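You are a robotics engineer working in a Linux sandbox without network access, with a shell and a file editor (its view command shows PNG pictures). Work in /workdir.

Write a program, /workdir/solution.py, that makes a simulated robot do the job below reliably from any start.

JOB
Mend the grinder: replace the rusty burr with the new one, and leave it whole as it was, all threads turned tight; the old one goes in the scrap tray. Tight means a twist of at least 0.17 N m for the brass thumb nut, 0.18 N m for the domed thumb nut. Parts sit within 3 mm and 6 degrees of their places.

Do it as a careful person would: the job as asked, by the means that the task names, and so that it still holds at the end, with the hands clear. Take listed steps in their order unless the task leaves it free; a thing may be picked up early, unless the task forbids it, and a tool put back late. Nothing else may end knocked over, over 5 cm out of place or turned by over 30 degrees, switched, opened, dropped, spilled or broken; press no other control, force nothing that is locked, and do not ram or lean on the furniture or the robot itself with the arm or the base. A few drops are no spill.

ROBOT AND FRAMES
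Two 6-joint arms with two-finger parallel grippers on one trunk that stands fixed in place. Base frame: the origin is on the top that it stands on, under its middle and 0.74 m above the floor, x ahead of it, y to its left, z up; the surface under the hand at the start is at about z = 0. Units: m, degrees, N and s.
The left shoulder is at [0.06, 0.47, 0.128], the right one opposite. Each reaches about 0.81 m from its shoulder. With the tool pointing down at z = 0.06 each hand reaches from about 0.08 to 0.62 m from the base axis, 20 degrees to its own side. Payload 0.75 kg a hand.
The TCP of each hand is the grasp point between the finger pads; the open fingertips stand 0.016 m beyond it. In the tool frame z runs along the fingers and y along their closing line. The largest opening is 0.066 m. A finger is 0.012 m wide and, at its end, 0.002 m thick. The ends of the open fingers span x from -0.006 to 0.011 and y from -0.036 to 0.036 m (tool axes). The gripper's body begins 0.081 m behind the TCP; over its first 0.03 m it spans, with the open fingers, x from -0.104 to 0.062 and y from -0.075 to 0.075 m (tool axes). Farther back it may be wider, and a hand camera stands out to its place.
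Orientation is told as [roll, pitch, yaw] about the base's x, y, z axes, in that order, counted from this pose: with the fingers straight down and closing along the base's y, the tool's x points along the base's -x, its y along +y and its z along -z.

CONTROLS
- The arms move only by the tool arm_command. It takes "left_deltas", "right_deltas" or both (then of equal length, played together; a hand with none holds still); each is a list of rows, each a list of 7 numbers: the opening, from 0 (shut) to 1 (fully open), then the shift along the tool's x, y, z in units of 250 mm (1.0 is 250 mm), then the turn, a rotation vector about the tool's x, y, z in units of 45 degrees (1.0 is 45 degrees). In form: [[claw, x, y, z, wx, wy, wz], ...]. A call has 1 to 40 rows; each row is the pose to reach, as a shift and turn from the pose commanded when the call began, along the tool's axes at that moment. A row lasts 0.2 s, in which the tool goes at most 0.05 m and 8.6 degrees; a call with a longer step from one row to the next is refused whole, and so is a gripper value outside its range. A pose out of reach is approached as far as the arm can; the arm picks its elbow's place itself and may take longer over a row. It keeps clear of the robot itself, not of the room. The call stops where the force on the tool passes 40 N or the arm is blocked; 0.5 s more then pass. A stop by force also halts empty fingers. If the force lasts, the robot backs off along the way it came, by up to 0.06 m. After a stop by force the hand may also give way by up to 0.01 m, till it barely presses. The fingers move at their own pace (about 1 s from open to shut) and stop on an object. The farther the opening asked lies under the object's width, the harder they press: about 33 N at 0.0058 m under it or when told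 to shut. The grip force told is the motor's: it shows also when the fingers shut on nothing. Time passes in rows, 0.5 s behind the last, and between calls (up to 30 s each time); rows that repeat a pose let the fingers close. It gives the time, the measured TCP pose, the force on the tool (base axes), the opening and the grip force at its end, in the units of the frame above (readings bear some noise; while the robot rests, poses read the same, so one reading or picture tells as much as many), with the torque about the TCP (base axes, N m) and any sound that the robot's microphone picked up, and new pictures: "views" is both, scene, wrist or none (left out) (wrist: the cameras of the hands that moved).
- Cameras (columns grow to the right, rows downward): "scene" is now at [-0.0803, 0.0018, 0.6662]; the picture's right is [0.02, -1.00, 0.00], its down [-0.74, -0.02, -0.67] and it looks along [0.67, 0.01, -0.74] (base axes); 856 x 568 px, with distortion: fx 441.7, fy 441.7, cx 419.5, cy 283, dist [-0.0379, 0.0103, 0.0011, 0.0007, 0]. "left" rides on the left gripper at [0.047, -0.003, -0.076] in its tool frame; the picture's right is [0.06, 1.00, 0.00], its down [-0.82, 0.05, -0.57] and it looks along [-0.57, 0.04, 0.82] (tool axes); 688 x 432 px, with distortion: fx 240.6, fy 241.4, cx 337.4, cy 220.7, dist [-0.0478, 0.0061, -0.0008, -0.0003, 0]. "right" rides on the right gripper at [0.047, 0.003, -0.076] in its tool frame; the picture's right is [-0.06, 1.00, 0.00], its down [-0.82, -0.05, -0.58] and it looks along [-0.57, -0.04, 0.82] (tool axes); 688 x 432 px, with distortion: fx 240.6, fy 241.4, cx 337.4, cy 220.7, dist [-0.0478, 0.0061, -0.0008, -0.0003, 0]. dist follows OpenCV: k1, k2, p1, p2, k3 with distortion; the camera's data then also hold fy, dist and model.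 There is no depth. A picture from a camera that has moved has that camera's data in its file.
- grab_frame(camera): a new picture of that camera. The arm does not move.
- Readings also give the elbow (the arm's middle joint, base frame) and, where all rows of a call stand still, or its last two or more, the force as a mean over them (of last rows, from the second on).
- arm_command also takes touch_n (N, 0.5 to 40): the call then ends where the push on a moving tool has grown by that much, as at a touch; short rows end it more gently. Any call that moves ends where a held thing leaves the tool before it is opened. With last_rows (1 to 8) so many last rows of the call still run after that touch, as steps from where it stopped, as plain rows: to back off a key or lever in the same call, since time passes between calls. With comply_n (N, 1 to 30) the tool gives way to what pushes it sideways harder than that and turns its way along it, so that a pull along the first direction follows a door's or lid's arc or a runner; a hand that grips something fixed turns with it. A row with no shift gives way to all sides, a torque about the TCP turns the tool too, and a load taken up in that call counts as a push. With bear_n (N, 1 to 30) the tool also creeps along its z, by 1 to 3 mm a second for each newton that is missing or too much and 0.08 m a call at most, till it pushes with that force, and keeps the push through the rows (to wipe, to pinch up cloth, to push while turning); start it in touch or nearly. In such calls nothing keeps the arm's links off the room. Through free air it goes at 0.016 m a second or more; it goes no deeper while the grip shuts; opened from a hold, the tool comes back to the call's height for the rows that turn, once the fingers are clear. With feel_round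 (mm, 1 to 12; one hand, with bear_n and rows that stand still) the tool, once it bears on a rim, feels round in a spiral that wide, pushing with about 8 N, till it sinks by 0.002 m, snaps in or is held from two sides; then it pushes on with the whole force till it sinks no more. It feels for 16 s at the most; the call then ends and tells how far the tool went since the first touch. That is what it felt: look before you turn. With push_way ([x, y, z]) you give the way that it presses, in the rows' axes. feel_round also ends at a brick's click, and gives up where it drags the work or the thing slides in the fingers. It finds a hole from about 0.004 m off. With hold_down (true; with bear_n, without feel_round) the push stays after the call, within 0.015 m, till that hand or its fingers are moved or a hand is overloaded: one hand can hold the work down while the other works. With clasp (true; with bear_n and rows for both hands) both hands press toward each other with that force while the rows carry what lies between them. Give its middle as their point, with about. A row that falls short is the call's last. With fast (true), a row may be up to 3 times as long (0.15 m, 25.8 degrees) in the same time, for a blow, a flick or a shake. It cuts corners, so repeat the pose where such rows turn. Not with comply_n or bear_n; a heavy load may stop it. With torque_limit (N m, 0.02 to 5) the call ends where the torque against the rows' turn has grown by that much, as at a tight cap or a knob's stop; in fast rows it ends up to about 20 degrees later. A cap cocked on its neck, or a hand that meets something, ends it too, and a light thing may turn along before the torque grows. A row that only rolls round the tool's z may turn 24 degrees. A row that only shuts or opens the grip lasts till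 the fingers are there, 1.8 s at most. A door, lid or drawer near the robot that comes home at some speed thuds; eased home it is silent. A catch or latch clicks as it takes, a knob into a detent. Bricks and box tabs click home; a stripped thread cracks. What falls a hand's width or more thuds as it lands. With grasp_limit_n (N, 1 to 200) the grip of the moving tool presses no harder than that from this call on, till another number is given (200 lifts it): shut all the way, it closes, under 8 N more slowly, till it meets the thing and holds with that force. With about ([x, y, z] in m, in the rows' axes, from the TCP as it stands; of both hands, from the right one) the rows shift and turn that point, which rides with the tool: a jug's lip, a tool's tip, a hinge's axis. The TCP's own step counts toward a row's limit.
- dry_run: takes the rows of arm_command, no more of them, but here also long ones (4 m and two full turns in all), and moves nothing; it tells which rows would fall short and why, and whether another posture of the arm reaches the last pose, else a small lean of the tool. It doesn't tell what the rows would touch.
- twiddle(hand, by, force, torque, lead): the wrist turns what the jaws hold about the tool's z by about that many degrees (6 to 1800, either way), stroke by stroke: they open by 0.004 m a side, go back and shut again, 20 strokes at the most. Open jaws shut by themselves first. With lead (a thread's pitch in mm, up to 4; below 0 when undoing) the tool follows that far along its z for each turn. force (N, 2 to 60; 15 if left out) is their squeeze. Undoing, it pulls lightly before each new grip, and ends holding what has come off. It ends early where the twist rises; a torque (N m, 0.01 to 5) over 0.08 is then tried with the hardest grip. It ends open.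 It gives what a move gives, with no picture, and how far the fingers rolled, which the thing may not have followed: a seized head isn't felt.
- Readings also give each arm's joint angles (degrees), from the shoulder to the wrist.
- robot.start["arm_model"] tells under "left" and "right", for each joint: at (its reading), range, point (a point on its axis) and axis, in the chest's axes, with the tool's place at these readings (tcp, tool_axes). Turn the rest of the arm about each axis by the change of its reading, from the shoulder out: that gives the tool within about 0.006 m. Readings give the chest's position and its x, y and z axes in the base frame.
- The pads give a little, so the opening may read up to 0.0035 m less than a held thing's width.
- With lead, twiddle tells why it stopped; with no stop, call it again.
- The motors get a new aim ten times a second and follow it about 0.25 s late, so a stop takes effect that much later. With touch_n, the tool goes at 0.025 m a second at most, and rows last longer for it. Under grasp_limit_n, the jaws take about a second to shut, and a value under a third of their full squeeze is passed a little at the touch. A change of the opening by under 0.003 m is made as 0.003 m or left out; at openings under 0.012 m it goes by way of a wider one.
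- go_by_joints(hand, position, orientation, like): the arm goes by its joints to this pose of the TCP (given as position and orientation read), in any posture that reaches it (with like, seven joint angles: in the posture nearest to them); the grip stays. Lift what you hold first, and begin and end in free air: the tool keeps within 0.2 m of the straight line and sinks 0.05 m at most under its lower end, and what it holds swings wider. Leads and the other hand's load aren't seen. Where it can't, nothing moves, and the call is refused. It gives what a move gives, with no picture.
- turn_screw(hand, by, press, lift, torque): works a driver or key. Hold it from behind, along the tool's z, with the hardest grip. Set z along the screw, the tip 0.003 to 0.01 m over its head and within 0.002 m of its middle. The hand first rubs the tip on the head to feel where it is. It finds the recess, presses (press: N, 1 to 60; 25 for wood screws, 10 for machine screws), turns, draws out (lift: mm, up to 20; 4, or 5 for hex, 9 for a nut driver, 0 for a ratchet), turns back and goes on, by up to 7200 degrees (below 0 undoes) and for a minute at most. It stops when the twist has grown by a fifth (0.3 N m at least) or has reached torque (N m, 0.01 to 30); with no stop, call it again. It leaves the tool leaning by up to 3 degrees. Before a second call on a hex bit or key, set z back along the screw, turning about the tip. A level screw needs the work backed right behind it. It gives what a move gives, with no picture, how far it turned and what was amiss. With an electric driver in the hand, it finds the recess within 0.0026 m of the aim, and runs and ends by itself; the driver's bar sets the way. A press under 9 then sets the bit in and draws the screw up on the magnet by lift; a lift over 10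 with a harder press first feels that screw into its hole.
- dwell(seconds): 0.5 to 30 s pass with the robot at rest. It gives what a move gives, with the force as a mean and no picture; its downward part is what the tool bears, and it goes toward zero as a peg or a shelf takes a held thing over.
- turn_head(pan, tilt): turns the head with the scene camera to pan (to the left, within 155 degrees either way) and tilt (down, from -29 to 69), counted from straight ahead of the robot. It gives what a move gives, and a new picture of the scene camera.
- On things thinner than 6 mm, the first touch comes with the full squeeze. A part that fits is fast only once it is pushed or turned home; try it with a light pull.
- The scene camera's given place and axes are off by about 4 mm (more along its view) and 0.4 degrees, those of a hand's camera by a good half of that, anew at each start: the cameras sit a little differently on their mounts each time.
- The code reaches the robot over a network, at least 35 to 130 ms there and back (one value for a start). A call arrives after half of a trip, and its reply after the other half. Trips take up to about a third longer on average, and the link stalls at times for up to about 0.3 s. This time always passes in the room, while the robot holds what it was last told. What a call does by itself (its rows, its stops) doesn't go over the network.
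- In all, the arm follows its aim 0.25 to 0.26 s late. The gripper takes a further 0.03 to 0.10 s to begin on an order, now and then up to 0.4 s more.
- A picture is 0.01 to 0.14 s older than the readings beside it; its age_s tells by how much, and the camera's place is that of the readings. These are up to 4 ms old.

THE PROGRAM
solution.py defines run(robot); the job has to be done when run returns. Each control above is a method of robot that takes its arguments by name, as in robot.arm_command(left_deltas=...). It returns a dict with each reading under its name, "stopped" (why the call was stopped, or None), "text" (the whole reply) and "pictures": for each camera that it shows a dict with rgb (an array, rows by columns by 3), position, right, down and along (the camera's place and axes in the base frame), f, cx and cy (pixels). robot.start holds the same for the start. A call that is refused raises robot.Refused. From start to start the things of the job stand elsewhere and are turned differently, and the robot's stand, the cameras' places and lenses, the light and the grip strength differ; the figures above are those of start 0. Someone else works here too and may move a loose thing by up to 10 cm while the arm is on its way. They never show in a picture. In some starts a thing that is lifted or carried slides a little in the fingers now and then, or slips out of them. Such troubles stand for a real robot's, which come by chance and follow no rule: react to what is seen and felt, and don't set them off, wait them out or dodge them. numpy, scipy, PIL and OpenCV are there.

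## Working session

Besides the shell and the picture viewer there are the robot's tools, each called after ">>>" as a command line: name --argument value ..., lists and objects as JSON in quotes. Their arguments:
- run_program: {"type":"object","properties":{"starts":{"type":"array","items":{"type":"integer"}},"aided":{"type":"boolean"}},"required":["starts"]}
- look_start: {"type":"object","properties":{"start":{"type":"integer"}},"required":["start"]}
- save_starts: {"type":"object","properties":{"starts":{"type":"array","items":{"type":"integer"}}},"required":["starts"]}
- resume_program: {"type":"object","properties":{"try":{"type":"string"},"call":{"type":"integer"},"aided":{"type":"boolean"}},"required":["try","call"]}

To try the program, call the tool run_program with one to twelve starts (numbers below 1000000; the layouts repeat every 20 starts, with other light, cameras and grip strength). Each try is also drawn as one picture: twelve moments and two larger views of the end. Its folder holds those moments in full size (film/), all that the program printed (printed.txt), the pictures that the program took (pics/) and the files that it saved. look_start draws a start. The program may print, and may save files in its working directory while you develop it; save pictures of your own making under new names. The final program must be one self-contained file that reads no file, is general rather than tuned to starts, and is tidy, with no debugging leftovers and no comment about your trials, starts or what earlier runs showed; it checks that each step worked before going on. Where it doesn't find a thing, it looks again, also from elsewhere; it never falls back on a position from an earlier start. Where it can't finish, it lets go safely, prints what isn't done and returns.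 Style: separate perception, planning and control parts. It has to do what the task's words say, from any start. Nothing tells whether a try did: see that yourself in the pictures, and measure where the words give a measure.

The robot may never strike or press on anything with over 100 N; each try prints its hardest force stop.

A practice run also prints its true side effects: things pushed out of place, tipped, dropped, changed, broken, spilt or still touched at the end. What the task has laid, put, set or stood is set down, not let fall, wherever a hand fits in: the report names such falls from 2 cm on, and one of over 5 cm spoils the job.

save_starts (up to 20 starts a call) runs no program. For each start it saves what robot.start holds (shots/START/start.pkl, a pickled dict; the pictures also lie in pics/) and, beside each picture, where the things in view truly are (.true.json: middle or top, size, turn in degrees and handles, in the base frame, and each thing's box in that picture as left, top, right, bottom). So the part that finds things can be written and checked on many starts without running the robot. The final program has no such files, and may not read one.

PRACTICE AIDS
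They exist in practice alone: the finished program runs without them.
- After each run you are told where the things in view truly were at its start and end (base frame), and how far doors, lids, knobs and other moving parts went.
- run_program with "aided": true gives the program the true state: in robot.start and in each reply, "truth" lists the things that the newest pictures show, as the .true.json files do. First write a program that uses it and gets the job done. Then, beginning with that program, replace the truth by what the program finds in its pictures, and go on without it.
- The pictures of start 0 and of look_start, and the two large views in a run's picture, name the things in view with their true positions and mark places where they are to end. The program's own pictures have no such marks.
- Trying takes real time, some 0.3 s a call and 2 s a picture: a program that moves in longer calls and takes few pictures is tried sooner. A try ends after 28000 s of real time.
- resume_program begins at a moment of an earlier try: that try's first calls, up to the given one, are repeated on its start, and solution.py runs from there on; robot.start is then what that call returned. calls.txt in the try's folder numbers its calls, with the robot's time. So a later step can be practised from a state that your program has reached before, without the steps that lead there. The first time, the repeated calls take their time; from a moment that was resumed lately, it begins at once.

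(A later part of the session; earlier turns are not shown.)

```bash
cd /workdir/dev; cat p2_fit.py p2b_world.py
```

```text
# ======================================================================================
# Perception: pictures and outline fitting
# ======================================================================================

class View:
    """A picture with its camera; frame is the camera's pose (right, down, along)."""

    def __init__(self, picture):
        self.rgb = np.asarray(picture["rgb"])
        self.image = cv2.GaussianBlur(self.rgb.astype(np.float32), (0, 0), 0.6)
        axes = nearest_axes(np.array([picture["right"], picture["down"], picture["along"]]).T)
        self.frame = pose(picture["position"], axes)
        self.focal = np.array([picture["f"], picture.get("fy", picture["f"])], float)
        self.centre = np.array([picture["cx"], picture["cy"]], float)
        self.dist = np.array(picture.get("dist", np.zeros(5)), float)
        self.covered = np.zeros(self.rgb.shape[:2], bool)

    @property
    def eye(self):
        return self.frame[:3, 3]

    def project(self, points):
        local = (np.asarray(points, float) - self.eye) @ self.frame[:3, :3]
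        depth = np.maximum(local[..., 2], 1e-4)
        x, y = local[..., 0] / depth, local[..., 1] / depth
        rr = np.minimum(x * x + y * y, 5.0)
        k1, k2, p1, p2, k3 = self.dist
        gain = 1 + rr * (k1 + rr * (k2 + rr * k3))
        bent = np.stack([x * gain + 2 * p1 * x * y + p2 * (rr + 2 * x * x),
                         y * gain + p1 * (rr + 2 * y * y) + 2 * p2 * x * y], -1)
        return np.clip(bent * self.focal + self.centre, -3e4, 3e4)

    def rays(self, pixels):
        matrix = np.array([[self.focal[0], 0, self.centre[0]], [0, self.focal[1], self.centre[1]], [0, 0, 1]])
        flat = cv2.undistortPoints(np.asarray(pixels, float).reshape(-1, 1, 2), matrix, self.dist).reshape(-1, 2)
        return np.c_[flat, np.ones(len(flat))] @ self.frame[:3, :3].T

    def on_level(self, pixels, z):
        rays = self.rays(pixels)
        return self.eye + rays * ((z - self.eye[2]) / rays[:, 2])[:, None]

    def sees(self, pixels, border=4):
        height, width = self.covered.shape
        u, v = pixels[..., 0], pixels[..., 1]
        inside = (u > border) & (u < width - 1 - border) & (v > border) & (v < height - 1 - border)
        return inside & ~self.covered[np.clip(v.astype(int), 0, height - 1), np.clip(u.astype(int), 0, width - 1)]

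    def sample(self, pixels):
        pixels = pixels.astype(np.float32)
        return cv2.remap(self.image, pixels[..., 0], pixels[..., 1], cv2.INTER_CUBIC,
                         borderMode=cv2.BORDER_REPLICATE)


def find_edges(view, outline, reach):
    """Looks across each sample of an outline for the edge; gives its pixel, the normal and whether it is there."""
    points, tangents, polarity = outline[:, :3], outline[:, 3:6], outline[:, 6]
    pixels = view.project(points)
    along = view.project(points + 1e-4 * tangents) - pixels
    along /= np.linalg.norm(along, axis=1)[:, None] + 1e-12
    normal = np.c_[-along[:, 1], along[:, 0]]
    pitch = 0.25 if reach <= 3 else 0.5
    span = int(round(1 / pitch))
    offsets = np.arange(-reach - 1, reach + 1 + pitch / 2, pitch)
    across = pixels[:, None] + offsets[None, :, None] * normal[:, None]
    profile = sum(view.sample(across + side * along[:, None]) for side in (-1, 0, 1)) / 3
    change = profile[:, span:] - profile[:, :-span]
    offsets = (offsets[span:] + offsets[:-span]) / 2
    strength = np.where(change.sum(2) * polarity[:, None] < 0, 0, np.linalg.norm(change, axis=2))
    best = np.argmax(strength * (1 - 0.3 * np.abs(offsets) / reach), 1)
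    peak = strength[np.arange(len(best)), best]
    weight = np.clip(strength - 0.6 * peak[:, None], 0, None) * (np.abs(offsets - offsets[best][:, None]) < 1.6)
    offset = (weight * offsets).sum(1) / (weight.sum(1) + 1e-9)
    return pixels + offset[:, None] * normal, normal, (peak > 5) & (np.abs(offset) < reach)


def visible(view, points, obstacles=()):
    """Which points lie in the picture, with neither the fingers nor a (shape, pose) of obstacles before them."""
    seen = view.sees(view.project(points)) & ((points - view.eye) @ view.frame[:3, 2] > 0.02)
    return seen & ~hidden_by(obstacles, view.eye, points)


class Match:
    """The result of an outline fit: pose, its covariance, and the share and number of samples that agree."""

    def __init__(self, frame, covariance, share=0.0, count=0):
        self.frame, self.covariance, self.share, self.count = frame, covariance, share, count


def fit_outline(views, shape, expected, prior, start=None, obstacles=(), reaches=(5, 3, 2, 1.5)):
    """Moves a shape from its expected pose, held by a prior covariance, till its outline lies on the edges."""
    frame = expected if start is None else start
    stiffness = np.linalg.inv(prior)
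    match = Match(frame, prior)
    for reach in reaches:
        local, targets, normals, found, used = [], [], [], [], []
        for view in views:
            outline = shape.outline(carry(inverse(frame), view.eye))
            outline = outline[visible(view, carry(frame, outline[:, :3]), obstacles)]
            if len(outline):
                edges = find_edges(view, placed(frame, outline), reach)
                for store, item in zip((used, local, targets, normals, found), (view, outline[:, :3], *edges)):
                    store.append(item)
        if sum(len(item) for item in local) < 8:
            return Match(frame, prior)
        found = np.concatenate(found)

        def misfit(trial):
            return np.concatenate([((view.project(carry(trial, points)) - target) * normal).sum(1)
                                   for view, points, target, normal in zip(used, local, targets, normals)])

        probes = np.diag([1e-5] * 3 + [1e-2] * 3)
        base = misfit(frame)
        slope = np.stack([(misfit(nudged(frame, probe)) - base) / probe.sum() for probe in probes], 1)
        drift, step = difference(frame, expected), np.zeros(6)
        for scale in (reach / 2, reach / 3, reach / 4, reach / 5, reach / 5):
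            weight = found / (1 + ((base + slope @ step) / scale) ** 2) ** 2 / max(0.6, reach / 2) ** 2
            information = slope.T @ (slope * weight[:, None]) + stiffness
            step = -np.linalg.solve(information, slope.T @ (weight * base) + stiffness @ drift)
        frame = nudged(frame, step)
        agree = found & (np.abs(base + slope @ step) < 0.7)
        match = Match(frame, np.linalg.inv(information), agree.mean(), int(agree.sum()))
    return match


def search_outline(views, shape, expected, prior, obstacles=(), tries=25, reach=10):
    """Fits an outline from many first guesses drawn from the prior, and gives the fit that agrees best."""
    draws = np.random.default_rng(0).multivariate_normal(np.zeros(6), prior, tries)
    draws[0] = 0
    stages = [stage for stage in (10, 10, 7, 5, 3, 2) if stage <= reach]
    rough = [fit_outline(views, shape, expected, prior, nudged(expected, draw), obstacles, stages) for draw in draws]
    best = max(rough, key=lambda match: match.count * match.share)
    return fit_outline(views, shape, expected, prior, best.frame, obstacles, (2, 2, 1.5))


def edge_maps(view, tolerance):
    """How strong an edge lies near each pixel, less the clutter round it: 16 maps by the way to the
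    brighter side, then 16 for either side."""
    gx, gy = (cv2.Sobel(view.image, cv2.CV_32F, *order, scale=1 / 8) for order in ((1, 0), (0, 1)))
    whole = np.sqrt((gx * gx + gy * gy).sum(2)) + 1e-3
    floor = 2 + 2 * np.median(whole)
    kernel = cv2.getStructuringElement(cv2.MORPH_ELLIPSE, (2 * tolerance + 1,) * 2)
    maps = np.zeros((32, *whole.shape), np.float32)
    for index in range(8):
        change = gx * np.float32(np.cos(index * np.pi / 8)) + gy * np.float32(np.sin(index * np.pi / 8))
        strength = (np.linalg.norm(change, axis=2) / whole) ** 8 * whole ** 2 / (whole ** 2 + floor ** 2)
        brighter = change.sum(2) > 0
        for slots, layer in (([index], strength * brighter), ([index + 8], strength * ~brighter),
                             ([index + 16, index + 24], strength)):
            layer = cv2.dilate(layer, kernel)
            maps[slots] = layer - 0.5 * cv2.blur(layer, (10 * tolerance + 1,) * 2)
    return maps


def detect(view, shape, rests, spots, pitch, obstacles=(), keep=8, tile=0.08):
    """Tries a shape in each resting pose at each spot; gives the best distinct poses with their scores."""
    spots = spots[view.sees(view.project(spots), -20) & ((spots - view.eye) @ view.frame[:3, 2] > 0.04)]
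    if not len(spots):
        return []
    distance = np.percentile(np.linalg.norm(spots - view.eye, axis=1), 20)
    maps = edge_maps(view, int(np.clip(round(0.5 * pitch * view.focal[0] / distance), 1, 6)))
    height, width = view.covered.shape
    scores = np.zeros((len(spots), len(rests)))
    tiles = np.unique(np.floor(spots / tile), axis=0, return_inverse=True)[1].ravel()
    for members in (np.flatnonzero(tiles == label) for label in range(tiles.max() + 1)):
        centre = spots[members].mean(0)
        for index, rest in enumerate(rests):
            outline = placed(rest, shape.outline(carry(inverse(rest), view.eye - centre)))
            outline = outline[::max(1, len(outline) // 50)]
            along = view.project(centre + outline[:, :3] + 1e-4 * outline[:, 3:6]) - view.project(centre + outline[:, :3])
            way = np.round(np.arctan2(along[:, 0], -along[:, 1]) * 8 / np.pi).astype(int)
            layer = np.where(outline[:, 6] == 0, 16 + way % 16, (way + 8 * (outline[:, 6] < 0)) % 16)
            pixels = view.project(spots[members, None] + outline[:, :3]) + 0.5
            seen = view.sees(pixels)
            u, v = np.clip(pixels[..., 0], 0, width - 1).astype(int), np.clip(pixels[..., 1], 0, height - 1).astype(int)
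            scores[members, index] = (maps[layer, v, u] * seen).sum(1) / np.maximum(seen.sum(1), 0.75 * len(outline))
    scores[hidden_by(obstacles, view.eye, spots + [0, 0, 0.008])] = 0
    found = []
    while len(found) < keep and scores.max() > 0:
        spot, index = np.unravel_index(np.argmax(scores), scores.shape)
        found.append((scores[spot, index], shifted(rests[index], spots[spot])))
        alike = [np.linalg.norm(difference(rest, rests[index])[3:]) < 40 for rest in rests]
        scores[np.ix_(np.linalg.norm(spots - spots[spot], axis=1) < 0.015, alike)] = 0
    return found


# ======================================================================================
# Perception: the things on the bench
# ======================================================================================

@dataclass(eq=False)
class Thing:
    """A part of the grinder. Its frame is None while it is in a hand or its place is not known."""
    name: str
    kind: Kind
    seat: np.ndarray
    frame: np.ndarray = None
    seated: bool = False


def lattice(xs, ys, pitch, z=0.0):
    x, y = np.meshgrid(np.arange(*xs, pitch), np.arange(*ys, pitch))
    return np.c_[x.ravel(), y.ravel(), np.full(x.size, z)]


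def headings(period, step):
    return [upright(0, 0, 0, yaw) for yaw in np.arange(0, period, step)]


class World:
    """Where everything is believed to be. The grinder's body is the landmark that the arms are aligned to."""

    BENCH = ((0.0, 0.60), (-0.62, 0.62))

    def __init__(self, shoulders):
        self.body = self.board = self.tray = None
        self.fixtures = [(MAST, np.eye(4))] + [(FOOT, upright(*shoulder, 0)) for shoulder in shoulders]
        self.dome = Thing("domed nut", DOMED_KIND, upright(0, 0, 0.151))
        self.crank = Thing("crank", CRANK_KIND, upright(0, 0, 0.139))
        self.nuts = [Thing(f"{place} brass nut", BRASS_KIND, upright(x, y, 0.089))
                     for place, (x, y) in zip(("front", "rear"), STUDS)]
        self.hopper = Thing("hopper", HOPPER_KIND, upright(0, 0, 0.085))
        self.old_burr = Thing("rusty burr", BURR_KIND, upright(0, 0, 0.085))
        self.new_burr = Thing("new burr", BURR_KIND, upright(0, 0, 0.085))
        self.things = [self.dome, self.crank, *self.nuts, self.hopper, self.old_burr, self.new_burr]
        for thing in self.things[:-1]:
            thing.seated, thing.frame = True, thing.seat
        self.body = np.eye(4)

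    def move_body(self, frame):
        for thing in self.things:
            if thing.seated:
                thing.frame = frame @ inverse(self.body) @ thing.frame
        self.body = frame

    def seat(self, thing):
        return self.body @ thing.seat

    def shape_of(self, thing):
        return SEATED_HOPPER if thing is self.hopper and thing.seated else thing.kind.shape

    def grinder(self, *skip):
        """The body and what sits on it, as (shape, pose) pairs."""
        return [(BODY, self.body)] + [(self.shape_of(thing), thing.frame) for thing in self.things
                                      if thing.seated and thing not in skip]

    def solids(self, *skip):
        """Everything that stands on the bench."""
        loose = [(thing.kind.shape, thing.frame) for thing in self.things
                 if not thing.seated and thing.frame is not None and thing not in skip]
        return self.grinder(*skip) + loose + ([] if self.tray is None else [(TRAY, self.tray)])

    def cloud(self, *skip):
        members = self.solids(*skip) + self.fixtures + [(BACKDROP, self.board)]
        return np.vstack([carry(frame, shape.cloud) for shape, frame in members])

    def on_board(self, points, inset=0.0):
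        local = carry(inverse(self.board), points)
        return (np.abs(local[..., :2]) < BOARD.corners[:, :2].max(0) - inset).all(-1)

    def in_tray(self, point):
        return self.tray is not None and (np.abs(carry(inverse(self.tray), point)) < [0.05, 0.04, 0.04]).all()

    def level(self, points, inset=0.0):
        """Height of the board or the bench under the points."""
        return np.where(self.on_board(points, inset), BOARD_TOP, 0.0)

    def floor_spots(self, pitch, near=None, within=None):
        """Places where a loose thing may rest."""
        spots = lattice(*self.BENCH, pitch)
        if near is not None:
            spots = spots[np.linalg.norm(spots[:, :2] - near[:2], axis=1) < within]
        spots[:, 2] = self.level(spots)
        free = carry(inverse(self.board), spots)[:, 0] < 0.2
        for shape, frame in self.fixtures + [(BODY, self.body)]:
            free &= shape.clearance(carry(inverse(frame), spots + [0, 0, 0.005])) > 0.004
        return spots[free]


def best_of(view, shape, guesses, prior, obstacles=(), reaches=(5, 3, 2, 1.5)):
    """Refines what detect gave, and ranks it by score and fit together."""
    matches = [(score, fit_outline([view], shape, frame, prior, obstacles=obstacles, reaches=reaches))
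               for score, frame in guesses]
    return sorted(((score + 0.5 * match.share, match) for score, match in matches), key=lambda pair: -pair[0])


def find_grinder(view, world):
    """The pose of the grinder's body in a picture of the bench, or None."""
    whole = Group([(shape, inverse(world.body) @ frame) for shape, frame in world.grinder()])
    guesses = detect(view, whole, headings(360, 10), lattice((0.12, 0.56), (-0.42, 0.42), 0.012, BOARD_TOP), 0.012,
                     tile=0.22)
    guesses += [(score, frame @ heading) for score, frame in guesses[:1] for heading in headings(360, 90)[1:]]
    prior = spread([0.008, 0.008, 0.0005], [0.1, 0.1, 5])
    matches = [match for _, match in best_of(view, whole, guesses, prior, reaches=(7, 5, 3, 2, 1.5))]
    best = max(matches, key=lambda match: match.share * match.count, default=None)
    if best is None or best.share < 0.33 or best.count < 100:
        return None
    return upright(*best.frame[:2, 3], BOARD_TOP, yaw_of(best.frame))


def find_board(view, world):
    """The pose of the board's top, its x away from the robot, or None."""
    x, y = world.body[:2, 3]
    guesses = detect(view, BOARD, headings(180, 2), lattice((x - 0.12, x + 0.12), (y - 0.3, y + 0.3), 0.012, BOARD_TOP),
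                     0.012, tile=2.0)
    ranked = best_of(view, BOARD, guesses, spread([0.01, 0.01, 0.003], [0.4, 0.4, 2]), world.grinder(), (7, 5, 3, 2))
    if not ranked or ranked[0][1].share < 0.4:
        return None
    frame = ranked[0][1].frame
    return upright(*frame[:2, 3], BOARD_TOP, wrap(yaw_of(frame), 180))


def tray_guesses(view, world, near=None, within=None):
    """Likely poses of the tray with their merits, the best first."""
    spots = world.floor_spots(0.008, near, within)
    guesses = detect(view, TRAY, headings(180, 10), spots, 0.008, world.grinder(), tile=0.16)
    ranked = best_of(view, TRAY, guesses, spread([0.005, 0.005, 0.003], [0.5, 0.5, 4]), world.grinder())
    return [(merit, match.frame) for merit, match in ranked]


def part_guesses(view, world, thing, near=None, within=None):
    """Likely poses of a loose part with their merits, the best first."""
    kind, solids = thing.kind, world.solids(thing)
    pitch = 0.008 if kind is HOPPER_KIND else 0.004
    spots = world.floor_spots(pitch, near, within)
    for other in world.things:
        if other is not thing and other.frame is not None and not other.seated:
            spots = spots[other.kind.shape.clearance(carry(inverse(other.frame), spots + [0, 0, 0.003])) > 0.005]
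    rests = headings(360, 6) if kind.yaws else [np.eye(4)]
    guesses = detect(view, kind.shape, rests, spots, pitch, solids)
    ranked = best_of(view, kind.shape, guesses, spread(0.003, [0.5, 0.5, 4 if kind.yaws else 0.01]), solids, (3, 2, 1.5))
    return [(merit, match.frame) for merit, match in ranked]


def camera_mount(view, mount, width):
    """The pose of a hand's camera in the tool frame, put right by where the fingers show in its picture."""
    view.frame = mount
    match = search_outline([view], Fingers(width), np.eye(4), spread(0.0025, 0.2), tries=8)
    return inverse(match.frame) @ mount if match.share > 0.5 else None


def see_tool(view, tool, doubt, landmarks, obstacles, tries):
    """The true pose of the tool, from where the landmarks show in its camera's picture."""
    group = Group([(shape, inverse(tool) @ frame) for shape, frame in landmarks])
    match = search_outline([view], group, tool, doubt, obstacles, tries, reach=10 if tries > 1 else 7)
    return Match(tool @ inverse(match.frame) @ tool, match.covariance, match.share, match.count)


def see_part(view, shape, expected, shift, angle, obstacles, tries=1):
    """Fits a part near its expected pose; shift and angle say how far off that may be, in the part's axes."""
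    axes = np.kron(np.eye(2), expected[:3, :3])
    prior = axes @ spread(shift, angle) @ axes.T
    return search_outline([view], shape, expected, prior, obstacles, tries, reach=10 if tries > 4 else 5)
```

```bash
cd /workdir/dev; cat p4_arm.py devlog.py e_full.py dv.py mk.sh
```

```text
# ======================================================================================
# Control: the arms
# ======================================================================================

class Arm:
    """One arm. Its true pose is the read one, put right by joint offsets that are learnt from pictures.

    Friction holds each joint till its command leads it by some slack; the commands make up for that.
    """

    NEGLIGIBLE = np.array([0.03, 0.04, 0.04, 0.10, 0.10, 0.15])

    def __init__(self, rig, side):
        self.rig, self.side = rig, side
        self.chain = Chain(rig.reading, side)
        self.offsets, self.doubt, self.lead = np.zeros(6), np.eye(6) * 2.0 ** 2, np.zeros(6)
        self.update()
        self.fixed_at = self.joints
        self.opening = min(self.width, FULL_OPENING)
        self.mount = inverse(self.pose) @ View(rig.reading["pictures"][side]).frame

    def read(self, name):
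        return self.rig.reading[self.side + "_" + name]

    def update(self):
        """Takes the joint angles from the tool's read pose, which is given more finely than they are."""
        axes = Rotation.from_euler("xyz", self.read("orientation"), degrees=True).as_matrix() @ TOOL_DOWN
        coarse = np.array(self.read("joint angles"))[self.chain.used]
        fine = self.chain.solve(pose(self.read("position"), axes), coarse)
        self.joints = coarse if fine is None else fine

    @property
    def width(self):
        return self.read("grip_width")

    @property
    def pose(self):
        return self.chain.tool_at(self.joints + self.offsets)

    def slack(self):
        """How far each joint's command must lead it; the shoulder's friction grows with the reach."""
        reach = np.linalg.norm(self.pose[:2, 3] - self.chain.shoulder)
        return np.array([0.11, 0.1 + 0.95 * reach, 0.32, 0.04, 0.12, 0.05])

    def uncertainty(self):
        """Covariance of the joint offsets, grown by the way travelled since they were last seen."""
        travel = np.linalg.norm((self.joints - self.fixed_at) * [1, 1, 1, 1, 1, 0.3])
        return self.doubt + np.eye(6) * min(0.08 + 0.01 * travel, 0.5) ** 2

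    def pose_doubt(self):
        jacobian = self.chain.forward(self.joints + self.offsets)[1]
        return jacobian @ self.uncertainty() @ jacobian.T + spread(0.0005, 0.1)

    def correct(self, seen, covariance):
        """Takes up a pose of the tool that a picture gave."""
        jacobian = self.chain.forward(self.joints + self.offsets)[1]
        doubt = self.uncertainty()
        gain = doubt @ jacobian.T @ np.linalg.inv(jacobian @ doubt @ jacobian.T + spread(0.00005, 0.02))
        for _ in range(3):
            self.offsets = self.offsets + gain @ difference(seen, self.pose)
        self.doubt = doubt - gain @ jacobian @ doubt + gain @ covariance @ gain.T
        self.fixed_at = self.joints

    def send(self, steps, openings=None, **options):
        """Plays poses, given from the commanded one, as the rows of one call; gives why it stopped, if it did."""
        openings = [self.opening] * len(steps) if openings is None else openings
        rows = [[float(value) for value in (opening / FULL_OPENING, *(step[:3, 3] / 0.25), *(turn_of(step) / 45))]
                for opening, step in zip(openings, steps)]
        self.opening = openings[-1]
        return self.rig.call("arm_command", **{self.side + "_deltas": rows}, **options)["stopped"]

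    def follow(self, path, touching=False):
        """Moves through true joint angles, a row each. In touch, what the joints fall short counts as a push."""
        before, slack = self.joints, self.slack()
        origin = inverse(self.chain.tool_at(before + self.lead))
        reached, way, steps = before, np.zeros(6), []
        for wanted in np.array(path) - self.offsets:
            moves = np.abs(wanted - reached) > self.NEGLIGIBLE
            way, reached = np.where(moves, np.sign(wanted - reached), way), np.where(moves, wanted, reached)
            command = wanted + way * slack
            steps.append(origin @ self.chain.tool_at(command))
        stopped = self.send(steps)
        self.lead = command - self.joints
        if stopped:
            self.lead = np.zeros(6)
        elif not touching:
            went = way * (self.joints - before) > 0.1
            self.lead = np.where(went, way * slack, np.clip(self.lead, -slack, slack))
        return stopped

    def go(self, target, pace=0.012, touching=False):
        """Moves the tool along a straight line."""
        path = [self.joints + self.offsets]
        for frame in between(self.pose, target, pace):
            path.append(self.chain.solve(frame, path[-1]))
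            if path[-1] is None:
                raise Trouble(f"the {self.side} arm cannot reach {target[:3, 3].round(3)}")
        return self.follow(path[1:], touching)

    def swing(self, end, pace=0.025):
        """Moves evenly in all joints to the given true angles, starting and stopping gently."""
        start = self.joints + self.offsets
        frames = [self.chain.tool_at(start + share * (end - start)) for share in np.linspace(0, 1, 9)]
        steps = np.array([difference(b, a) for a, b in zip(frames, frames[1:])])
        need = 8 * max(np.linalg.norm(steps[:, :3], axis=1).max() / pace, np.linalg.norm(steps[:, 3:], axis=1).max() / 5.5)
        if need > 36:
            return self.swing((start + end) / 2, pace) or self.swing(end, pace)
        shares = np.cumsum([0.5, *np.ones(int(need)), 0.5])
        return self.follow([start + share / shares[-1] * (end - start) for share in shares])

    def settle(self, target, side=0.0008, height=0.002, angle=1.0, tries=4):
        """Closes in on a pose in free air."""
        for _ in range(tries):
            miss = difference(target, self.pose)
            if np.hypot(*miss[:2]) < side and abs(miss[2]) < height and np.linalg.norm(miss[3:]) < angle:
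                return
            self.go(target)

    def relax(self):
        """Takes the push off whatever the tool bears on."""
        self.follow([self.joints + self.offsets])

    def set_opening(self, width):
        if width != self.opening:
            self.send([np.eye(4)], [width])

    def roll(self, keys, pace=23.5, **options):
        """Plays (opening, clockwise roll) keys in which the tool only turns about its own axis."""
        steps, openings, previous = [], [], 0.0
        for opening, angle in keys:
            count = max(1, int(np.ceil(abs(angle - previous) / pace)))
            steps += [upright(0, 0, 0, previous + (angle - previous) * i / count) for i in range(1, count + 1)]
            openings += [opening] * count
            previous = angle
        return self.send(steps, openings, **options)

    def picture(self):
        """A picture of the hand's camera, posed by the arm, with what the fingers cover marked."""
        view = View(self.rig.grab(self.side))
        view.frame = self.mount
        covered = np.zeros(view.covered.shape, np.uint8)
        for hull in Fingers(self.width).hulls:
            cv2.fillConvexPoly(covered, cv2.convexHull(view.project(hull).astype(np.int32)), 1)
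        view.covered = cv2.dilate(covered, np.ones((7, 7), np.uint8)) > 0
        view.frame = self.pose @ self.mount
        return view


class Rig:
    """The robot with its newest readings."""

    def __init__(self, robot):
        self.robot, self.reading = robot, dict(robot.start)
        self.arms = [Arm(self, side) for side in ("left", "right")]

    def call(self, name, **arguments):
        try:
            reply = getattr(self.robot, name)(**arguments)
        except self.robot.Refused as refusal:
            raise Trouble(f"the robot refused a move: {refusal}") from refusal
        self.reading.update(reply)
        for arm in self.arms:
            arm.update()
        return reply

    def grab(self, camera):
        return self.robot.grab_frame(camera=camera)["pictures"][camera]

    def look(self, pan, tilt):
        return View(self.call("turn_head", pan=pan, tilt=tilt)["pictures"]["scene"])


import pickle, os, sys, time, traceback
LOG=[]; NC=[0]; TR=[None]; STATE={}; OUT=open('trace.txt','w',buffering=1)
def mm(v): return np.round(np.asarray(v)*1e3,1).tolist()
def say(*a): print(NC[0],*a,file=OUT)
_call=Rig.call
def _lcall(self,name,**k):
    r=_call(self,name,**k); NC[0]+=1
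    if r.get('truth'): TR[0]=r['truth']
    LOG.append((name,k,{a:b for a,b in r.items() if a not in('pictures','truth','text')},NC[0]))
    snd=[l for l in r['text'].split('\n') if not l.startswith(('left_','right_','chest','head pan','t:','left joints','right joints'))]
    if snd and name=='arm_command': say('   >>',' | '.join(snd)[:200])
    return r
def _lgrab(self,camera):
    r=self.robot.grab_frame(camera=camera); NC[0]+=1; TR[0]=r.get('truth'); a=[a for a in self.arms if a.side==camera][0]
    LOG.append(('grab',camera,dict(truth=TR[0],tool=a.pose,mount=a.mount,width=a.width,cam={k:v for k,v in r['pictures'][camera].items() if k!='rgb'}),NC[0])); return r['pictures'][camera]
Rig.call=_lcall; Rig.grab=_lgrab
NAMES={'domed nut':'domed thumb nut','front brass nut':'brass thumb nut','rear brass nut':'brass thumb nut','hopper':'iron hopper','new burr':'burr'}
def tru(thing,F):
    c=[t for t in TR[0] or [] if t['name']==NAMES.get(thing.name,thing.name)]
    if not c: return ''
    p=carry(F,thing.kind.shape.middle) if F is not None else np.zeros(3); t=min(c,key=lambda t:np.linalg.norm(t['centre']-p))
    return 'TRUE d=%s tilt %s yaw %s'%(np.round((p-t['centre'])*1e3).astype(int).tolist(),t['tilt'],t['yaw'])
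def st(a): return 'p %s F %s Tz %s w %.1f/%.0f'%(mm(a.pose[:3,3]),a.read('wrist_force'),a.read('ft_torque')[2],a.width*1e3,a.read('grip_force'))
def hook(cls,name,pre=None,post=None):
    f=getattr(cls,name) if cls else globals()[name]
    def g(*a,**k):
        if pre: pre(*a,**k)
        r=f(*a,**k)
        if post: post(r,*a,**k)
        return r
    if cls: setattr(cls,name,g)
    else: globals()[name]=g
LAST={}
def _keep(r,view,shape,expected,*a,**k):
    LAST.setdefault('m',[]).append(r)
    if LOG and LOG[-1][0]=='grab': LOG[-1][2].setdefault('fits',[]).append((view.frame,expected,r.frame,r.share,r.count))
hook(None,'see_part',post=_keep)
hook(None,'see_tool',post=lambda r,v,tool,*a,**k:say('    fix',mm(difference(r.frame,tool)[:3]),difference(r.frame,tool)[3:].round(1).tolist(),'%.2f'%r.share,r.count))
def _shares(): s=' '.join('%.2f/%d'%(m.share,m.count) for m in LAST.pop('m',[])); return s
hook(Worker,'sight',post=lambda r,w,a,t,*x,**k:say('    sight',t.name,r,_shares(),mm((inverse(w.world.seat(t))@t.frame)[:3,3] if t.seated else t.frame[:3,3]),turn_of(t.frame).round(0).tolist() if t.kind.yaws else '',tru(t,t.frame)))
hook(Worker,'sight_load',post=lambda r,w,a,*x,**k:say('    load',_shares(),'H',mm(w.held[:3,3]),'rel',mm((inverse(w.world.seat(w.load))@a.pose@w.held)[:3,3]),turn_of(a.pose@w.held).round(1).tolist(),tru(w.load,a.pose@w.held)))
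hook(Worker,'move',post=lambda r,w,a,T,*x,**k:say('      move miss',mm(difference(a.pose,T)[:3]),st(a)))
hook(Worker,'travel',post=lambda r,w,a,T,*x,**k:say('   travel',a.side,'miss',mm(difference(a.pose,T)[:3]),'q',a.joints.round().tolist(),st(a)))
hook(Arm,'roll',post=lambda r,a,keys,*x,**k:say('      roll',len(keys),max(keys,key=lambda k:abs(k[1]))[1],st(a),'yaw %.0f'%yaw_of(a.pose[:3,:3]@TOOL_DOWN)))
hook(Worker,'comes_off',post=lambda r,w,a:say('    pull',r,st(a)))
hook(Worker,'lower',post=lambda r,w,a,*x,**k:say('   lowered %.1f'%(r*1e3),st(a)))
hook(Worker,'wiggle',post=lambda r,w,a,*x,**k:say('   wiggle',r,st(a)))
hook(None,'part_guesses',post=lambda r,v,w,t,*a,**k:say('   guesses',t.name,[('%.2f'%m,np.round(f[:3,3]*1e3).tolist(),round(tilt_of(f))) for m,f in r[:4]],tru(t,r[0][1]) if r else ''))
hook(Worker,'take',pre=lambda w,a,t,g:say('  TAKE',t.name,a.side,'lean %.0f'%tilt_of(g[:3,:3]@TOOL_DOWN),'t',w.rig.reading['t']))
def snap(w,*key):
    rob=w.rig.robot; rd=w.rig.reading; w.rig.robot=None; w.rig.reading={k:v for k,v in rd.items() if k not in('pictures','truth')}
    names={id(v):k for k,v in globals().items() if isinstance(v,(Shape,Kind))}
    import io; b=io.BytesIO()
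    class P(pickle.Pickler):
        def persistent_id(s,o):
            if id(o) in names: return names[id(o)]
            if isinstance(o,type) and globals().get(o.__name__) is o and o.__name__ in('Worker','Rig','Arm','Chain','World','Thing','Planner','Turning'): return o.__name__
    try: P(b).dump(w); STATE[NC[0]]=(key,b.getvalue())
    except Exception as e: say('snapfail',e)
    w.rig.robot=rob; w.rig.reading=rd
def unsnap(robot,path,call):
    import io; key,b=pickle.load(open(path+'/state.pkl','rb'))[call]
    class U(pickle.Unpickler):
        def persistent_load(s,k): return globals()[k]
    w=U(io.BytesIO(b)).load(); w.rig.robot=robot; w.rig.reading.update(robot.start); NC[0]=call; return w,key
def _bring(w,t,goal): snap(w,t.name,goal); say('BRING',t.name,goal,'t',w.rig.reading['t'])
hook(Worker,'bring',pre=_bring)
def guarded(f):
    try: f(); print('DONE')
    except Exception as e: say(traceback.format_exc()); print('FAILED at call',NC[0],repr(e)[:150])
    finally: pickle.dump(LOG,open('log.pkl','wb')); pickle.dump(STATE,open('state.pkl','wb')); print('cpu %.0f'%time.process_time())
def run(robot):
    guarded(lambda:mend(Worker(robot)))
import sys,pickle,glob,os
_src=''.join(open('/workdir/dev/'+f).read() for f in open('/workdir/dev/mk.sh').read().split('cat ')[1].split(' devlog')[0].split())
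exec(_src)
np.set_printoptions(suppress=True,linewidth=200,precision=4)
def rundir(n): return glob.glob('/workdir/runs/%03d_*'%n if isinstance(n,int) else '/workdir/runs/%03d_start%d'%tuple(n))[0]
def loadlog(n): return pickle.load(open(rundir(n)+'/log.pkl','rb'))
def views(n):
    out=[]
    for i,(a,b,d) in enumerate(loadlog(n)):
        if a=='grab':
            v=View(d['picture']); v.i=i+1; v.cam=b; v.d=d; v.given=v.frame
            if 'frame' in d: v.frame=d['frame']
            out.append(v)
    return out
def draw(v,pts=(),k=2,roi=None,gam=1,label=None):
    im=v.rgb[...,::-1]
    if gam!=1: im=(255*(im/255.)**gam).astype(np.uint8)
    im=cv2.resize(im,None,fx=k,fy=k,interpolation=cv2.INTER_CUBIC)
    for P,col in zip(pts,[(0,255,0),(255,0,255),(255,255,0),(0,0,255)]*9):
        for u,w in (v.project(np.asarray(P)[:,:3]) if np.shape(P)[-1]>=3 else P):
            if 0<=u<2000 and 0<=w<2000: cv2.circle(im,(int(round((u+.5)*k-.5)),int(round((w+.5)*k-.5))),1,col,-1)
    if roi: im=im[int(roi[1]*k):int(roi[3]*k),int(roi[0]*k):int(roi[2]*k)].copy()
    cv2.putText(im,str(label if label is not None else getattr(v,'i','')),(3,15),0,.5,(0,255,255),1)
    return im
def grid(ims,n,path='/workdir/pics/z.png'):
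    h=max(i.shape[0] for i in ims); w=max(i.shape[1] for i in ims)
    ims=[cv2.copyMakeBorder(i,0,h-i.shape[0],0,w-i.shape[1],cv2.BORDER_CONSTANT) for i in ims]
    while len(ims)%n: ims.append(ims[0]*0)
    cv2.imwrite(path,np.vstack([np.hstack(ims[i:i+n]) for i in range(0,len(ims),n)]))
def mm(v): return np.round(np.asarray(v)*1e3,1).tolist()
def plot(ys,x=None,w=950,h=230,title='',dots=False):
    im=np.full((h,w,3),255,np.uint8); lo=min(np.nanmin(y) for y in ys); hi=max(np.nanmax(y) for y in ys)+1e-9
    for y,col in zip(ys,[(200,0,0),(0,0,220),(0,150,0),(0,140,200),(150,0,150),(0,0,0)]):
        xx=np.arange(len(y)) if x is None else np.asarray(x); P=np.c_[45+(xx-xx.min())/(np.ptp(xx)+1e-9)*(w-55),h-10-(np.asarray(y)-lo)/(hi-lo)*(h-20)].astype(np.int32)
        if not dots: cv2.polylines(im,[P],False,col,1,cv2.LINE_AA)
        for p in P: cv2.circle(im,tuple(int(a) for a in p),2,col,-1)
    cv2.putText(im,'%.2f'%hi,(0,14),0,.4,0); cv2.putText(im,'%.2f'%lo,(0,h-6),0,.4,0); cv2.putText(im,title+(' x %.2f..%.2f'%(xx.min(),xx.max()) if x is not None else ''),(60,14),0,.45,0); cv2.rectangle(im,(0,0),(w-1,h-1),(180,180,180))
    return im
cd /workdir/dev; cat p0_head.py p1_shapes.py p1b_parts.py p2_fit.py p2b_world.py p3a_chain.py p3b_plan.py p4_arm.py p5_job.py devlog.py "$@" > ../solution.py
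```

```bash
cd /workdir/dev; cat p5_job.py
```

```text
# ======================================================================================
# Control: skills
# ======================================================================================

class Lost(Trouble):
    """A part is not where it should be: in the hand, or at its last known place."""


class Worker:
    """Finds, takes, carries, fits and turns parts, and checks each step."""

    TIGHT = 0.29        # twist, beyond that of free turning, to which nuts are tightened

    def __init__(self, robot):
        self.rig = Rig(robot)
        self.arms = self.rig.arms
        self.world = World([arm.chain.shoulder for arm in self.arms])
        self.planner = Planner(self.world, self.arms)
        self.busy = None        # the arm that is away from its rest
        self.load = None        # the thing in its hand, and
        self.held = None        # that thing's pose in the tool frame

    # ---- moving about ----

    @staticmethod
    def rest_pose(arm):
        return pose((*(arm.chain.shoulder + [0.2, 0]), 0.29), tool_axes(0))

    def travel(self, arm, tool, margin=0.014):
        """Takes a hand to a pose by a clear way, after sending the other one to its rest."""
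        if self.busy is not arm:
            self.rest()
        self.busy = arm
        load = (self.load.kind.shape, self.held) if self.load else None
        for joints in self.planner.route(arm, tool, max(arm.opening, arm.width), load, margin):
            self.check(arm, arm.swing(joints, 0.025 if load else 0.032))

    def rest(self):
        if self.busy is not None:
            self.travel(self.busy, self.rest_pose(self.busy))
            self.busy = None

    def move(self, arm, tool, pace=0.012, touching=False):
        self.check(arm, arm.go(tool, pace, touching))

    def check(self, arm, stopped=None):
        """Raises if the load has left the hand or the move was cut short."""
        if self.load and (abs(arm.width - self.load.kind.girth) > 0.006 or "left the tool" in (stopped or "")):
            thing, self.load = self.load, None
            self.last_seen[thing] = (arm.pose @ self.held)[:3, 3]
            raise Lost(f"the {thing.name} slipped out of the hand")
        if stopped:
            raise Trouble(f"the {arm.side} arm {stopped}")

    # ---- looking ----

    def survey(self):
        """Clears the view, finds the grinder and its board, and aligns both arms to the grinder."""
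        self.last_seen = {}
        for arm in self.arms:
            arm.swing(self.planner.joints_for(arm, self.rest_pose(arm)))
        for view in self.bench_views():
            body = find_grinder(view, self.world)
            if body is not None:
                self.world.move_body(body)
                self.world.board = find_board(view, self.world)
                if self.world.board is not None:
                    break
        else:
            raise Trouble("the grinder was not found on its board")
        self.world.tray = next((frame for merit, frame in tray_guesses(view, self.world) if merit > 0.7), None)
        self.world.new_burr.frame = next(
            (frame for merit, frame in part_guesses(view, self.world, self.world.new_burr) if merit > 0.75), None)
        for arm in reversed(self.arms):
            self.align(arm)

    def bench_views(self):
        for pan, tilt in ((0, 56), (-22, 58), (22, 58), (0, 68)):
            yield self.rig.look(pan, tilt)

    def align(self, arm):
        """Learns where an arm's camera sits and what its joints are off by."""
        arm.set_opening(FULL_OPENING)
        target = carry(self.world.body, [0, 0, 0.11])
        self.busy = self.busy or arm
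        for tool in self.planner.lookouts(arm, target, 0.23, 0.045)[:5]:
            self.travel(arm, tool, 0.045)
            view = arm.picture()
            view.covered[:] = False
            mount = camera_mount(view, arm.mount, arm.width)
            if mount is not None:
                arm.mount = mount
                if self.fix(arm, arm.picture(), 50, 0.5):
                    return
        raise Trouble(f"the {arm.side} hand's camera does not find the grinder")

    def fix(self, arm, view, tries=1, least=0.4):
        """Puts an arm's pose right by the grinder in its picture; tells whether that worked."""
        world = self.world
        unsure = [thing for thing in (world.crank, world.dome, *world.nuts) if thing.seated]
        marks = world.grinder(*unsure)
        others = [(thing.kind.shape, thing.frame) for thing in unsure]
        if self.load:
            others.append((self.load.kind.shape, arm.pose @ self.held))
        for count in sorted({tries, max(tries, 12)}):
            match = see_tool(view, arm.pose, arm.pose_doubt(), marks, others, count)
            if match.share > least and match.count > 25:
                arm.correct(match.frame, match.covariance)
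                view.frame = arm.pose @ arm.mount
                return True
        return False

    def sight(self, arm, thing, wide=False):
        """Takes a picture of a resting part and puts its place right; tells whether it was there."""
        view, kind = arm.picture(), thing.kind
        if thing.seated:
            self.fix(arm, view, 8 if wide else 1)
        shift = [0.0008, 0.0008, 0.002] if thing.seated else [0.005, 0.005, 0.003] if wide else 0.002
        angle = [6 if kind is CRANK_KIND and thing.seated else 0.7, 0.7, 3 if kind.yaws else 0.01]
        tries = 14 if wide else 1
        match = see_part(view, kind.shape, thing.frame, shift, angle, self.world.solids(thing), tries)
        if match.share < 0.33 or match.count < 12:
            return False
        thing.frame = match.frame
        return True

    def sight_load(self, arm, view=None):
        """Puts right where the load lies in the hand."""
        view, kind = view or arm.picture(), self.load.kind
        expected = arm.pose @ self.held
        angle = [3, 1.5, 1.5] if kind.yaws else [1.2, 1.2, 0.01]
        starts = [shifted(expected, -slide * UP) for slide in (0, 0.003, 0.006, 0.009)]
        matches = [see_part(view, kind.shape, start, [0.0015, 0.0015, 0.002], angle, self.world.grinder(), 2)
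                   for start in starts]
        best = max(zip(matches, (1, 0.9, 0.85, 0.8)), key=lambda pair: pair[0].share * pair[1])[0]
        if best.share > 0.3:
            self.held = inverse(arm.pose) @ best.frame

    def find(self, thing):
        """Looks for a loose part: from the head, then with the hands' cameras."""
        world = self.world
        near = self.last_seen.get(thing, world.body[:3, 3])
        for view in self.search_views(near):
            for merit, frame in part_guesses(view, world, thing)[:2]:
                if merit > 0.75 and self.confirm(thing, frame):
                    return
        raise Trouble(f"the {thing.name} was not found")

    def search_views(self, near):
        world = self.world
        self.rest()
        yield self.rig.look(0, 56)
        points = [near, *carry(world.body, [[0.14, 0, 0], [0, 0.2, 0], [0, -0.2, 0], [-0.17, 0, 0]])]
        for point in points:
            if self.look_at(np.r_[point[:2], BOARD_TOP], 0.24):
                yield self.busy.picture()

    def look_at(self, point, distance):
        for arm in sorted(self.arms, key=lambda arm: np.linalg.norm(point[:2] - arm.chain.shoulder)):
            for tool in self.planner.lookouts(arm, point, distance, 0.02)[:1]:
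                self.travel(arm, tool)
                return True
        return False

    def confirm(self, thing, frame):
        """Goes to see whether a part lies where it seemed to."""
        if self.look_at(frame[:3, 3], 0.17):
            thing.frame = frame
            if self.sight(self.busy, thing, wide=True):
                return True
        thing.frame = None
        return False

    # ---- taking ----

    def grip_pose(self, thing, grasp):
        return upright(*thing.frame[:3, 3], yaw_of(thing.frame)) @ grasp

    def approach(self, arm, thing, grasp):
        """Brings the open fingers round a part, steering by the hand's camera."""
        kind = thing.kind
        if self.busy is not arm:
            self.rest()
        arm.set_opening(kind.opening)
        hover = min(kind.clear, 0.06) if thing.seated else HOVER
        self.travel(arm, shifted(self.grip_pose(thing, grasp), hover * UP))
        for height in (0.022, 0.0):
            if not self.sight(arm, thing, wide=height > 0) and not self.sight(arm, thing, wide=True):
                self.last_seen[thing], thing.frame, thing.seated = thing.frame[:3, 3], None, False
                raise Lost(f"the {thing.name} is not at its place")
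            tool = self.grip_pose(thing, grasp)
            arm.settle(shifted(tool, (arm.pose[2, 3] - tool[2, 3]) * UP), side=0.0025, angle=2)
            self.move(arm, shifted(tool, (height + 0.002) * UP), 0.008)
        self.sight(arm, thing)
        arm.settle(self.grip_pose(thing, grasp), side=0.001, height=0.0013)

    def take(self, arm, thing, grasp):
        """Grips a part, undoing it if it is a nut on its thread, and lifts it clear."""
        kind, seated = thing.kind, thing.seated
        self.approach(arm, thing, grasp)
        if seated and kind.thread:
            self.unscrew(arm, thing)
        else:
            arm.set_opening(0.0)
            self.held = inverse(arm.pose) @ thing.frame
        base = thing.seat[2, 3] + self.world.body[2, 3] if seated else thing.frame[2, 3]
        self.load, thing.frame, thing.seated = thing, None, False
        self.check(arm)
        self.lift(arm, base + (kind.clear if seated else 0.022))
        self.sight_load(arm)
        self.lift(arm, base + (kind.clear if seated else 0.02))

    def lift(self, arm, z):
        """Raises the load straight up till its underside is at z."""
        line = arm.pose
        for _ in range(8):
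            rise = z - (arm.pose @ self.held)[2, 3]
            if rise < 0.003:
                return
            self.move(arm, pose((*line[:2, 3], arm.pose[2, 3] + min(rise, 0.03)), line[:3, :3]), 0.008)
            if arm.read("wrist_force")[2] < -14 - self.load.kind.weight:
                arm.relax()
                self.wiggle(arm)
        raise Trouble(f"the {self.load.name} does not come free")

    # ---- putting ----

    def lower(self, arm, frame, gate=None):
        """Lowers the load onto a pose till it bears on something; gives how high above the pose it then is."""
        def height():
            return (arm.pose @ self.held)[2, 3] - frame[2, 3]

        aim, idle = height(), 0
        while aim > -0.022 and idle < 4:
            before = height()
            wary = before < 0.016 or gate is not None and -0.024 < before - gate < 0.012
            step = 0.0025 if wary else 0.006
            touching = before < (gate or 0.004) + step
            aim = (aim if touching else before) - step
            self.move(arm, shifted(frame, aim * UP) @ inverse(self.held), touching=touching)
            progress = (before - height()) / step
            idle = idle + 1 if progress < 0.25 else 0
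            if arm.read("wrist_force")[2] + self.load.kind.weight > (7 if progress < 0.5 else 14):
                break
        return height()

    def wiggle(self, arm):
        """Rocks the load a little to all sides, so that it finds its way."""
        centre = arm.pose
        for radius in (0.001, 0.002):
            for angle in np.radians(np.arange(0, 360, 90) + 45000 * radius):
                step = np.r_[radius * np.cos(angle), radius * np.sin(angle), -0.003, 0, 0, 2 * np.cos(angle)]
                self.move(arm, nudged(centre, step), touching=True)
                if arm.pose[2, 3] < centre[2, 3] - 0.0018:
                    return True
        return False

    def release(self, arm, rise):
        """Lets go of the load where it stands and draws the hand up."""
        thing = self.load
        arm.relax()
        thing.frame, self.load = arm.pose @ self.held, None
        arm.set_opening(thing.kind.opening)
        self.move(arm, shifted(arm.pose, rise * UP))

    def set_down(self, arm, goal):
        thing = self.load
        frame = self.plan_put(arm, goal)
        self.travel(arm, shifted(frame, (0.04 if goal == "tray" else 0.024) * UP) @ inverse(self.held))
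        self.sight_load(arm)
        self.lower(arm, frame)
        self.release(arm, 0.035)
        thing.frame = upright(*thing.frame[:3, 3], yaw_of(thing.frame))
        if not self.sight(arm, thing, wide=True):
            self.last_seen[thing], thing.frame = thing.frame[:3, 3], None
            raise Lost(f"the {thing.name} is not where it was set down")

    def plan_put(self, arm, goal):
        put = self.planner.plan_put(arm, self.load, self.held, goal)
        if put is None:
            raise Trouble(f"there is no way to put the {self.load.name} down")
        return put[1]

    def line_up(self, arm, frame, height, wide=False):
        """Holds the load over a pose on the grinder, by pictures that show both."""
        for attempt in range(3):
            view = arm.picture()
            fixed = self.fix(arm, view, 8 if wide and attempt == 0 else 1)
            self.sight_load(arm, view)
            tool = self.tool_for(shifted(frame, height * UP))
            miss = difference(tool, arm.pose)
            if fixed and np.hypot(*miss[:2]) < 0.001 and abs(miss[2]) < 0.004:
                return
            arm.settle(tool, height=0.003)
            self.check(arm)

    def tool_for(self, frame):
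        return frame @ inverse(self.held)

    def mount(self, arm):
        """Puts the load on its seat, and tightens it if it is a nut."""
        thing, kind = self.load, self.load.kind
        frame = self.plan_put(arm, "seat")
        self.travel(arm, self.tool_for(shifted(frame, kind.clear * UP)))
        self.line_up(arm, frame, kind.clear - 0.003, wide=True)
        for attempt in range(4):
            if kind.clear - kind.gate > 0.02:
                self.move(arm, self.tool_for(shifted(frame, (kind.gate + 0.018) * UP)), 0.008)
                self.line_up(arm, frame, kind.gate + 0.012)
            if self.sink(arm, frame):
                break
            self.lift(arm, frame[2, 3] + kind.gate + 0.01)
            self.line_up(arm, frame, kind.gate + 0.008)
        else:
            raise Trouble(f"the {thing.name} does not go onto its seat")
        thing.seated = True
        if kind.thread:
            self.screw(arm, thing)
            self.move(arm, shifted(arm.pose, 0.022 * UP))
        else:
            self.release(arm, 0.035)
            thing.frame = self.world.seat(thing)
        self.inspect(arm, thing)

    def sink(self, arm, frame):
        """Lowers the load along its shaft or stud, and tells whether it got all the way."""
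        kind = self.load.kind
        for _ in range(3):
            self.lower(arm, frame, kind.gate)
            view = arm.picture()
            self.fix(arm, view)
            self.sight_load(arm, view)
            if (arm.pose @ self.held)[2, 3] - frame[2, 3] < (kind.thread + kind.gate) / 2 if kind.thread else \
                    (arm.pose @ self.held)[2, 3] - frame[2, 3] < 0.003:
                return True
            if not self.wiggle(arm):
                return False
        return False

    def inspect(self, arm, thing):
        """Checks that a part sits on its seat."""
        seen = self.sight(arm, thing)
        miss = difference(thing.frame, self.world.seat(thing))
        if not seen or np.linalg.norm(miss[:3]) > 0.003:
            raise Trouble(f"the {thing.name} does not sit right")

    # ---- threads ----

    def centre(self, arm, thing, yaw, drop=0.0):
        """Looks at a nut between the open fingers and centres them on it; gives its height over its seat."""
        thing.frame = shifted(thing.frame, -drop * UP)
        if not self.sight(arm, thing) and not self.sight(arm, thing, wide=True):
            self.last_seen[thing], thing.frame, thing.seated = thing.frame[:3, 3], None, False
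            raise Lost(f"the {thing.name} has come off its thread")
        arm.settle(upright(*thing.frame[:3, 3]) @ grasp_for(thing.kind, yaw), height=0.0015)
        return thing.frame[2, 3] - self.world.seat(thing)[2, 3]

    @staticmethod
    def strokes(arm, kind, sweep, count, **options):
        """Grips, turns clockwise by sweep, lets go and turns back, count times."""
        wide = kind.opening
        return arm.roll([(0, 0), (0, sweep), (0, sweep), (wide, sweep), (wide, 0), (wide, 0)] * count, **options)

    @staticmethod
    def most_strokes(sweep):
        return 40 // (4 + 2 * int(np.ceil(sweep / 23.5)))

    def unscrew(self, arm, thing):
        """Turns a nut off its thread; ends with the nut in the grip."""
        kind, turning = thing.kind, self.planner.turning(arm, thing)
        sweep, last = turning.sweep, turning.first - turning.sweep
        per_stroke, start = sweep / 360 * PITCH, thing.frame[2, 3]
        arm.roll([(kind.opening, wrap(yaw_of(arm.pose[:3, :3] @ TOOL_DOWN) - last))])
        turned, count = 0.0, 0
        while turned < 2 * kind.thread:
            self.centre(arm, thing, last, -count * per_stroke)
            risen = max(turned, thing.frame[2, 3] - start - 0.0005)
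            count = min(self.most_strokes(sweep), int((kind.thread - 0.0001 - risen) / per_stroke))
            if count > 0:
                self.check(arm, self.strokes(arm, kind, -sweep, count))
            else:
                count = 1 if sweep > 120 else 2
                if count > 1:
                    self.check(arm, self.strokes(arm, kind, -sweep, 1))
                self.held = inverse(arm.pose) @ shifted(thing.frame, count * per_stroke * UP)
                self.check(arm, arm.roll([(0, 0), (0, -sweep), (0, -sweep)]))
                if self.comes_off(arm):
                    return
                self.check(arm, arm.roll([(kind.opening, 0), (kind.opening, sweep), (kind.opening, sweep)]))
            turned += count * per_stroke
        raise Trouble(f"the {thing.name} does not come off its thread")

    def comes_off(self, arm):
        """Pulls lightly at what the hand grips."""
        start = arm.pose
        for step in range(1, 6):
            arm.go(shifted(start, 0.0018 * step * UP), touching=True)
            rise = arm.pose[2, 3] - start[2, 3]
            if arm.read("wrist_force")[2] < -8 and rise < 0.0018 * step - 0.0008:
                break
            if rise > 0.004:
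                return True
        arm.relax()
        return False

    def screw(self, arm, thing):
        """Starts the held nut on its thread, runs it down and tightens it; ends with open fingers."""
        kind, turning = thing.kind, self.planner.turning(arm, thing)
        sweep, first, wide = turning.sweep, turning.first, kind.opening
        per_stroke = sweep / 360 * PITCH
        self.check(arm, arm.roll([(0, sweep), (0, sweep)]))
        arm.relax()
        thing.frame, self.load = upright(*(arm.pose @ self.held)[:3, 3]), None
        self.check(arm, arm.roll([(wide, 0), (wide, -sweep), (wide, -sweep)]))
        turned, count, free = per_stroke, 0, []
        while turned < 2 * kind.thread:
            left = min(self.centre(arm, thing, first, count * per_stroke) - 0.0005, kind.thread - turned)
            count = min(self.most_strokes(sweep), int((left - 0.0008) / per_stroke))
            if count > 0:
                self.check(arm, self.strokes(arm, kind, sweep, count))
            else:
                count = 1 if sweep > 120 else 3
                for _ in range(count):
                    if self.snug(arm, kind, first, sweep, free):
                        return
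            turned += count * per_stroke
        raise Trouble(f"the {thing.name} does not get tight")

    def snug(self, arm, kind, first, sweep, free):
        """One slow stroke that feels for the seat, and there tightens the nut; tells whether it is tight."""
        def used():
            return wrap(first - sweep / 2 - yaw_of(arm.pose[:3, :3] @ TOOL_DOWN)) + sweep / 2

        tight = False
        if arm.roll([(0, 0), (0, sweep), (0, sweep)], pace=8, torque_limit=0.1):
            friction, twists = np.clip(np.median(free or [0.06]), 0.03, 0.15), [0, 0]
            while not tight and used() < sweep + 2 and (len(twists) < 9 or max(twists[-3:]) > friction + 0.07):
                arm.roll([(0, 2.0)] * 3)
                twists.append(arm.read("ft_torque")[2])
                tight = np.mean(twists[-2:]) > friction + self.TIGHT
        else:
            free.append(arm.read("ft_torque")[2])
        arm.set_opening(kind.opening)
        if not tight:
            arm.roll([(kind.opening, -used())] * 2)
        return tight

    # ---- whole steps ----

    def bring(self, thing, goal):
        """Brings a part to its goal, whatever befalls it on the way."""
        for _ in range(8):
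            try:
                if thing.frame is None:
                    self.find(thing)
                    if goal == "aside":
                        return
                stage, plan = goal, self.planner.plan_take(thing, goal, self.busy)
                if plan is None:
                    stage, plan = "between", self.planner.plan_take(thing, "between", self.busy)
                if plan is None:
                    raise Trouble(f"the {thing.name} cannot be reached")
                self.take(plan[0], thing, plan[1])
                if stage == "seat":
                    self.mount(plan[0])
                else:
                    self.set_down(plan[0], stage)
                if stage == goal:
                    return
            except Lost as loss:
                print(loss)
        raise Trouble(f"the {thing.name} was lost too often")


# ======================================================================================
# The job
# ======================================================================================

def mend(worker):
    world = worker.world
    steps = [(thing, "aside") for thing in (world.dome, world.crank, *world.nuts, world.hopper)]
    steps += [(world.old_burr, "tray")]
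    steps += [(thing, "seat") for thing in (world.new_burr, world.hopper, *world.nuts, world.crank, world.dome)]
    worker.survey()
    if world.new_burr.frame is None:
        worker.find(world.new_burr)
    for thing, goal in steps:
        worker.bring(thing, goal)
    worker.rest()
```

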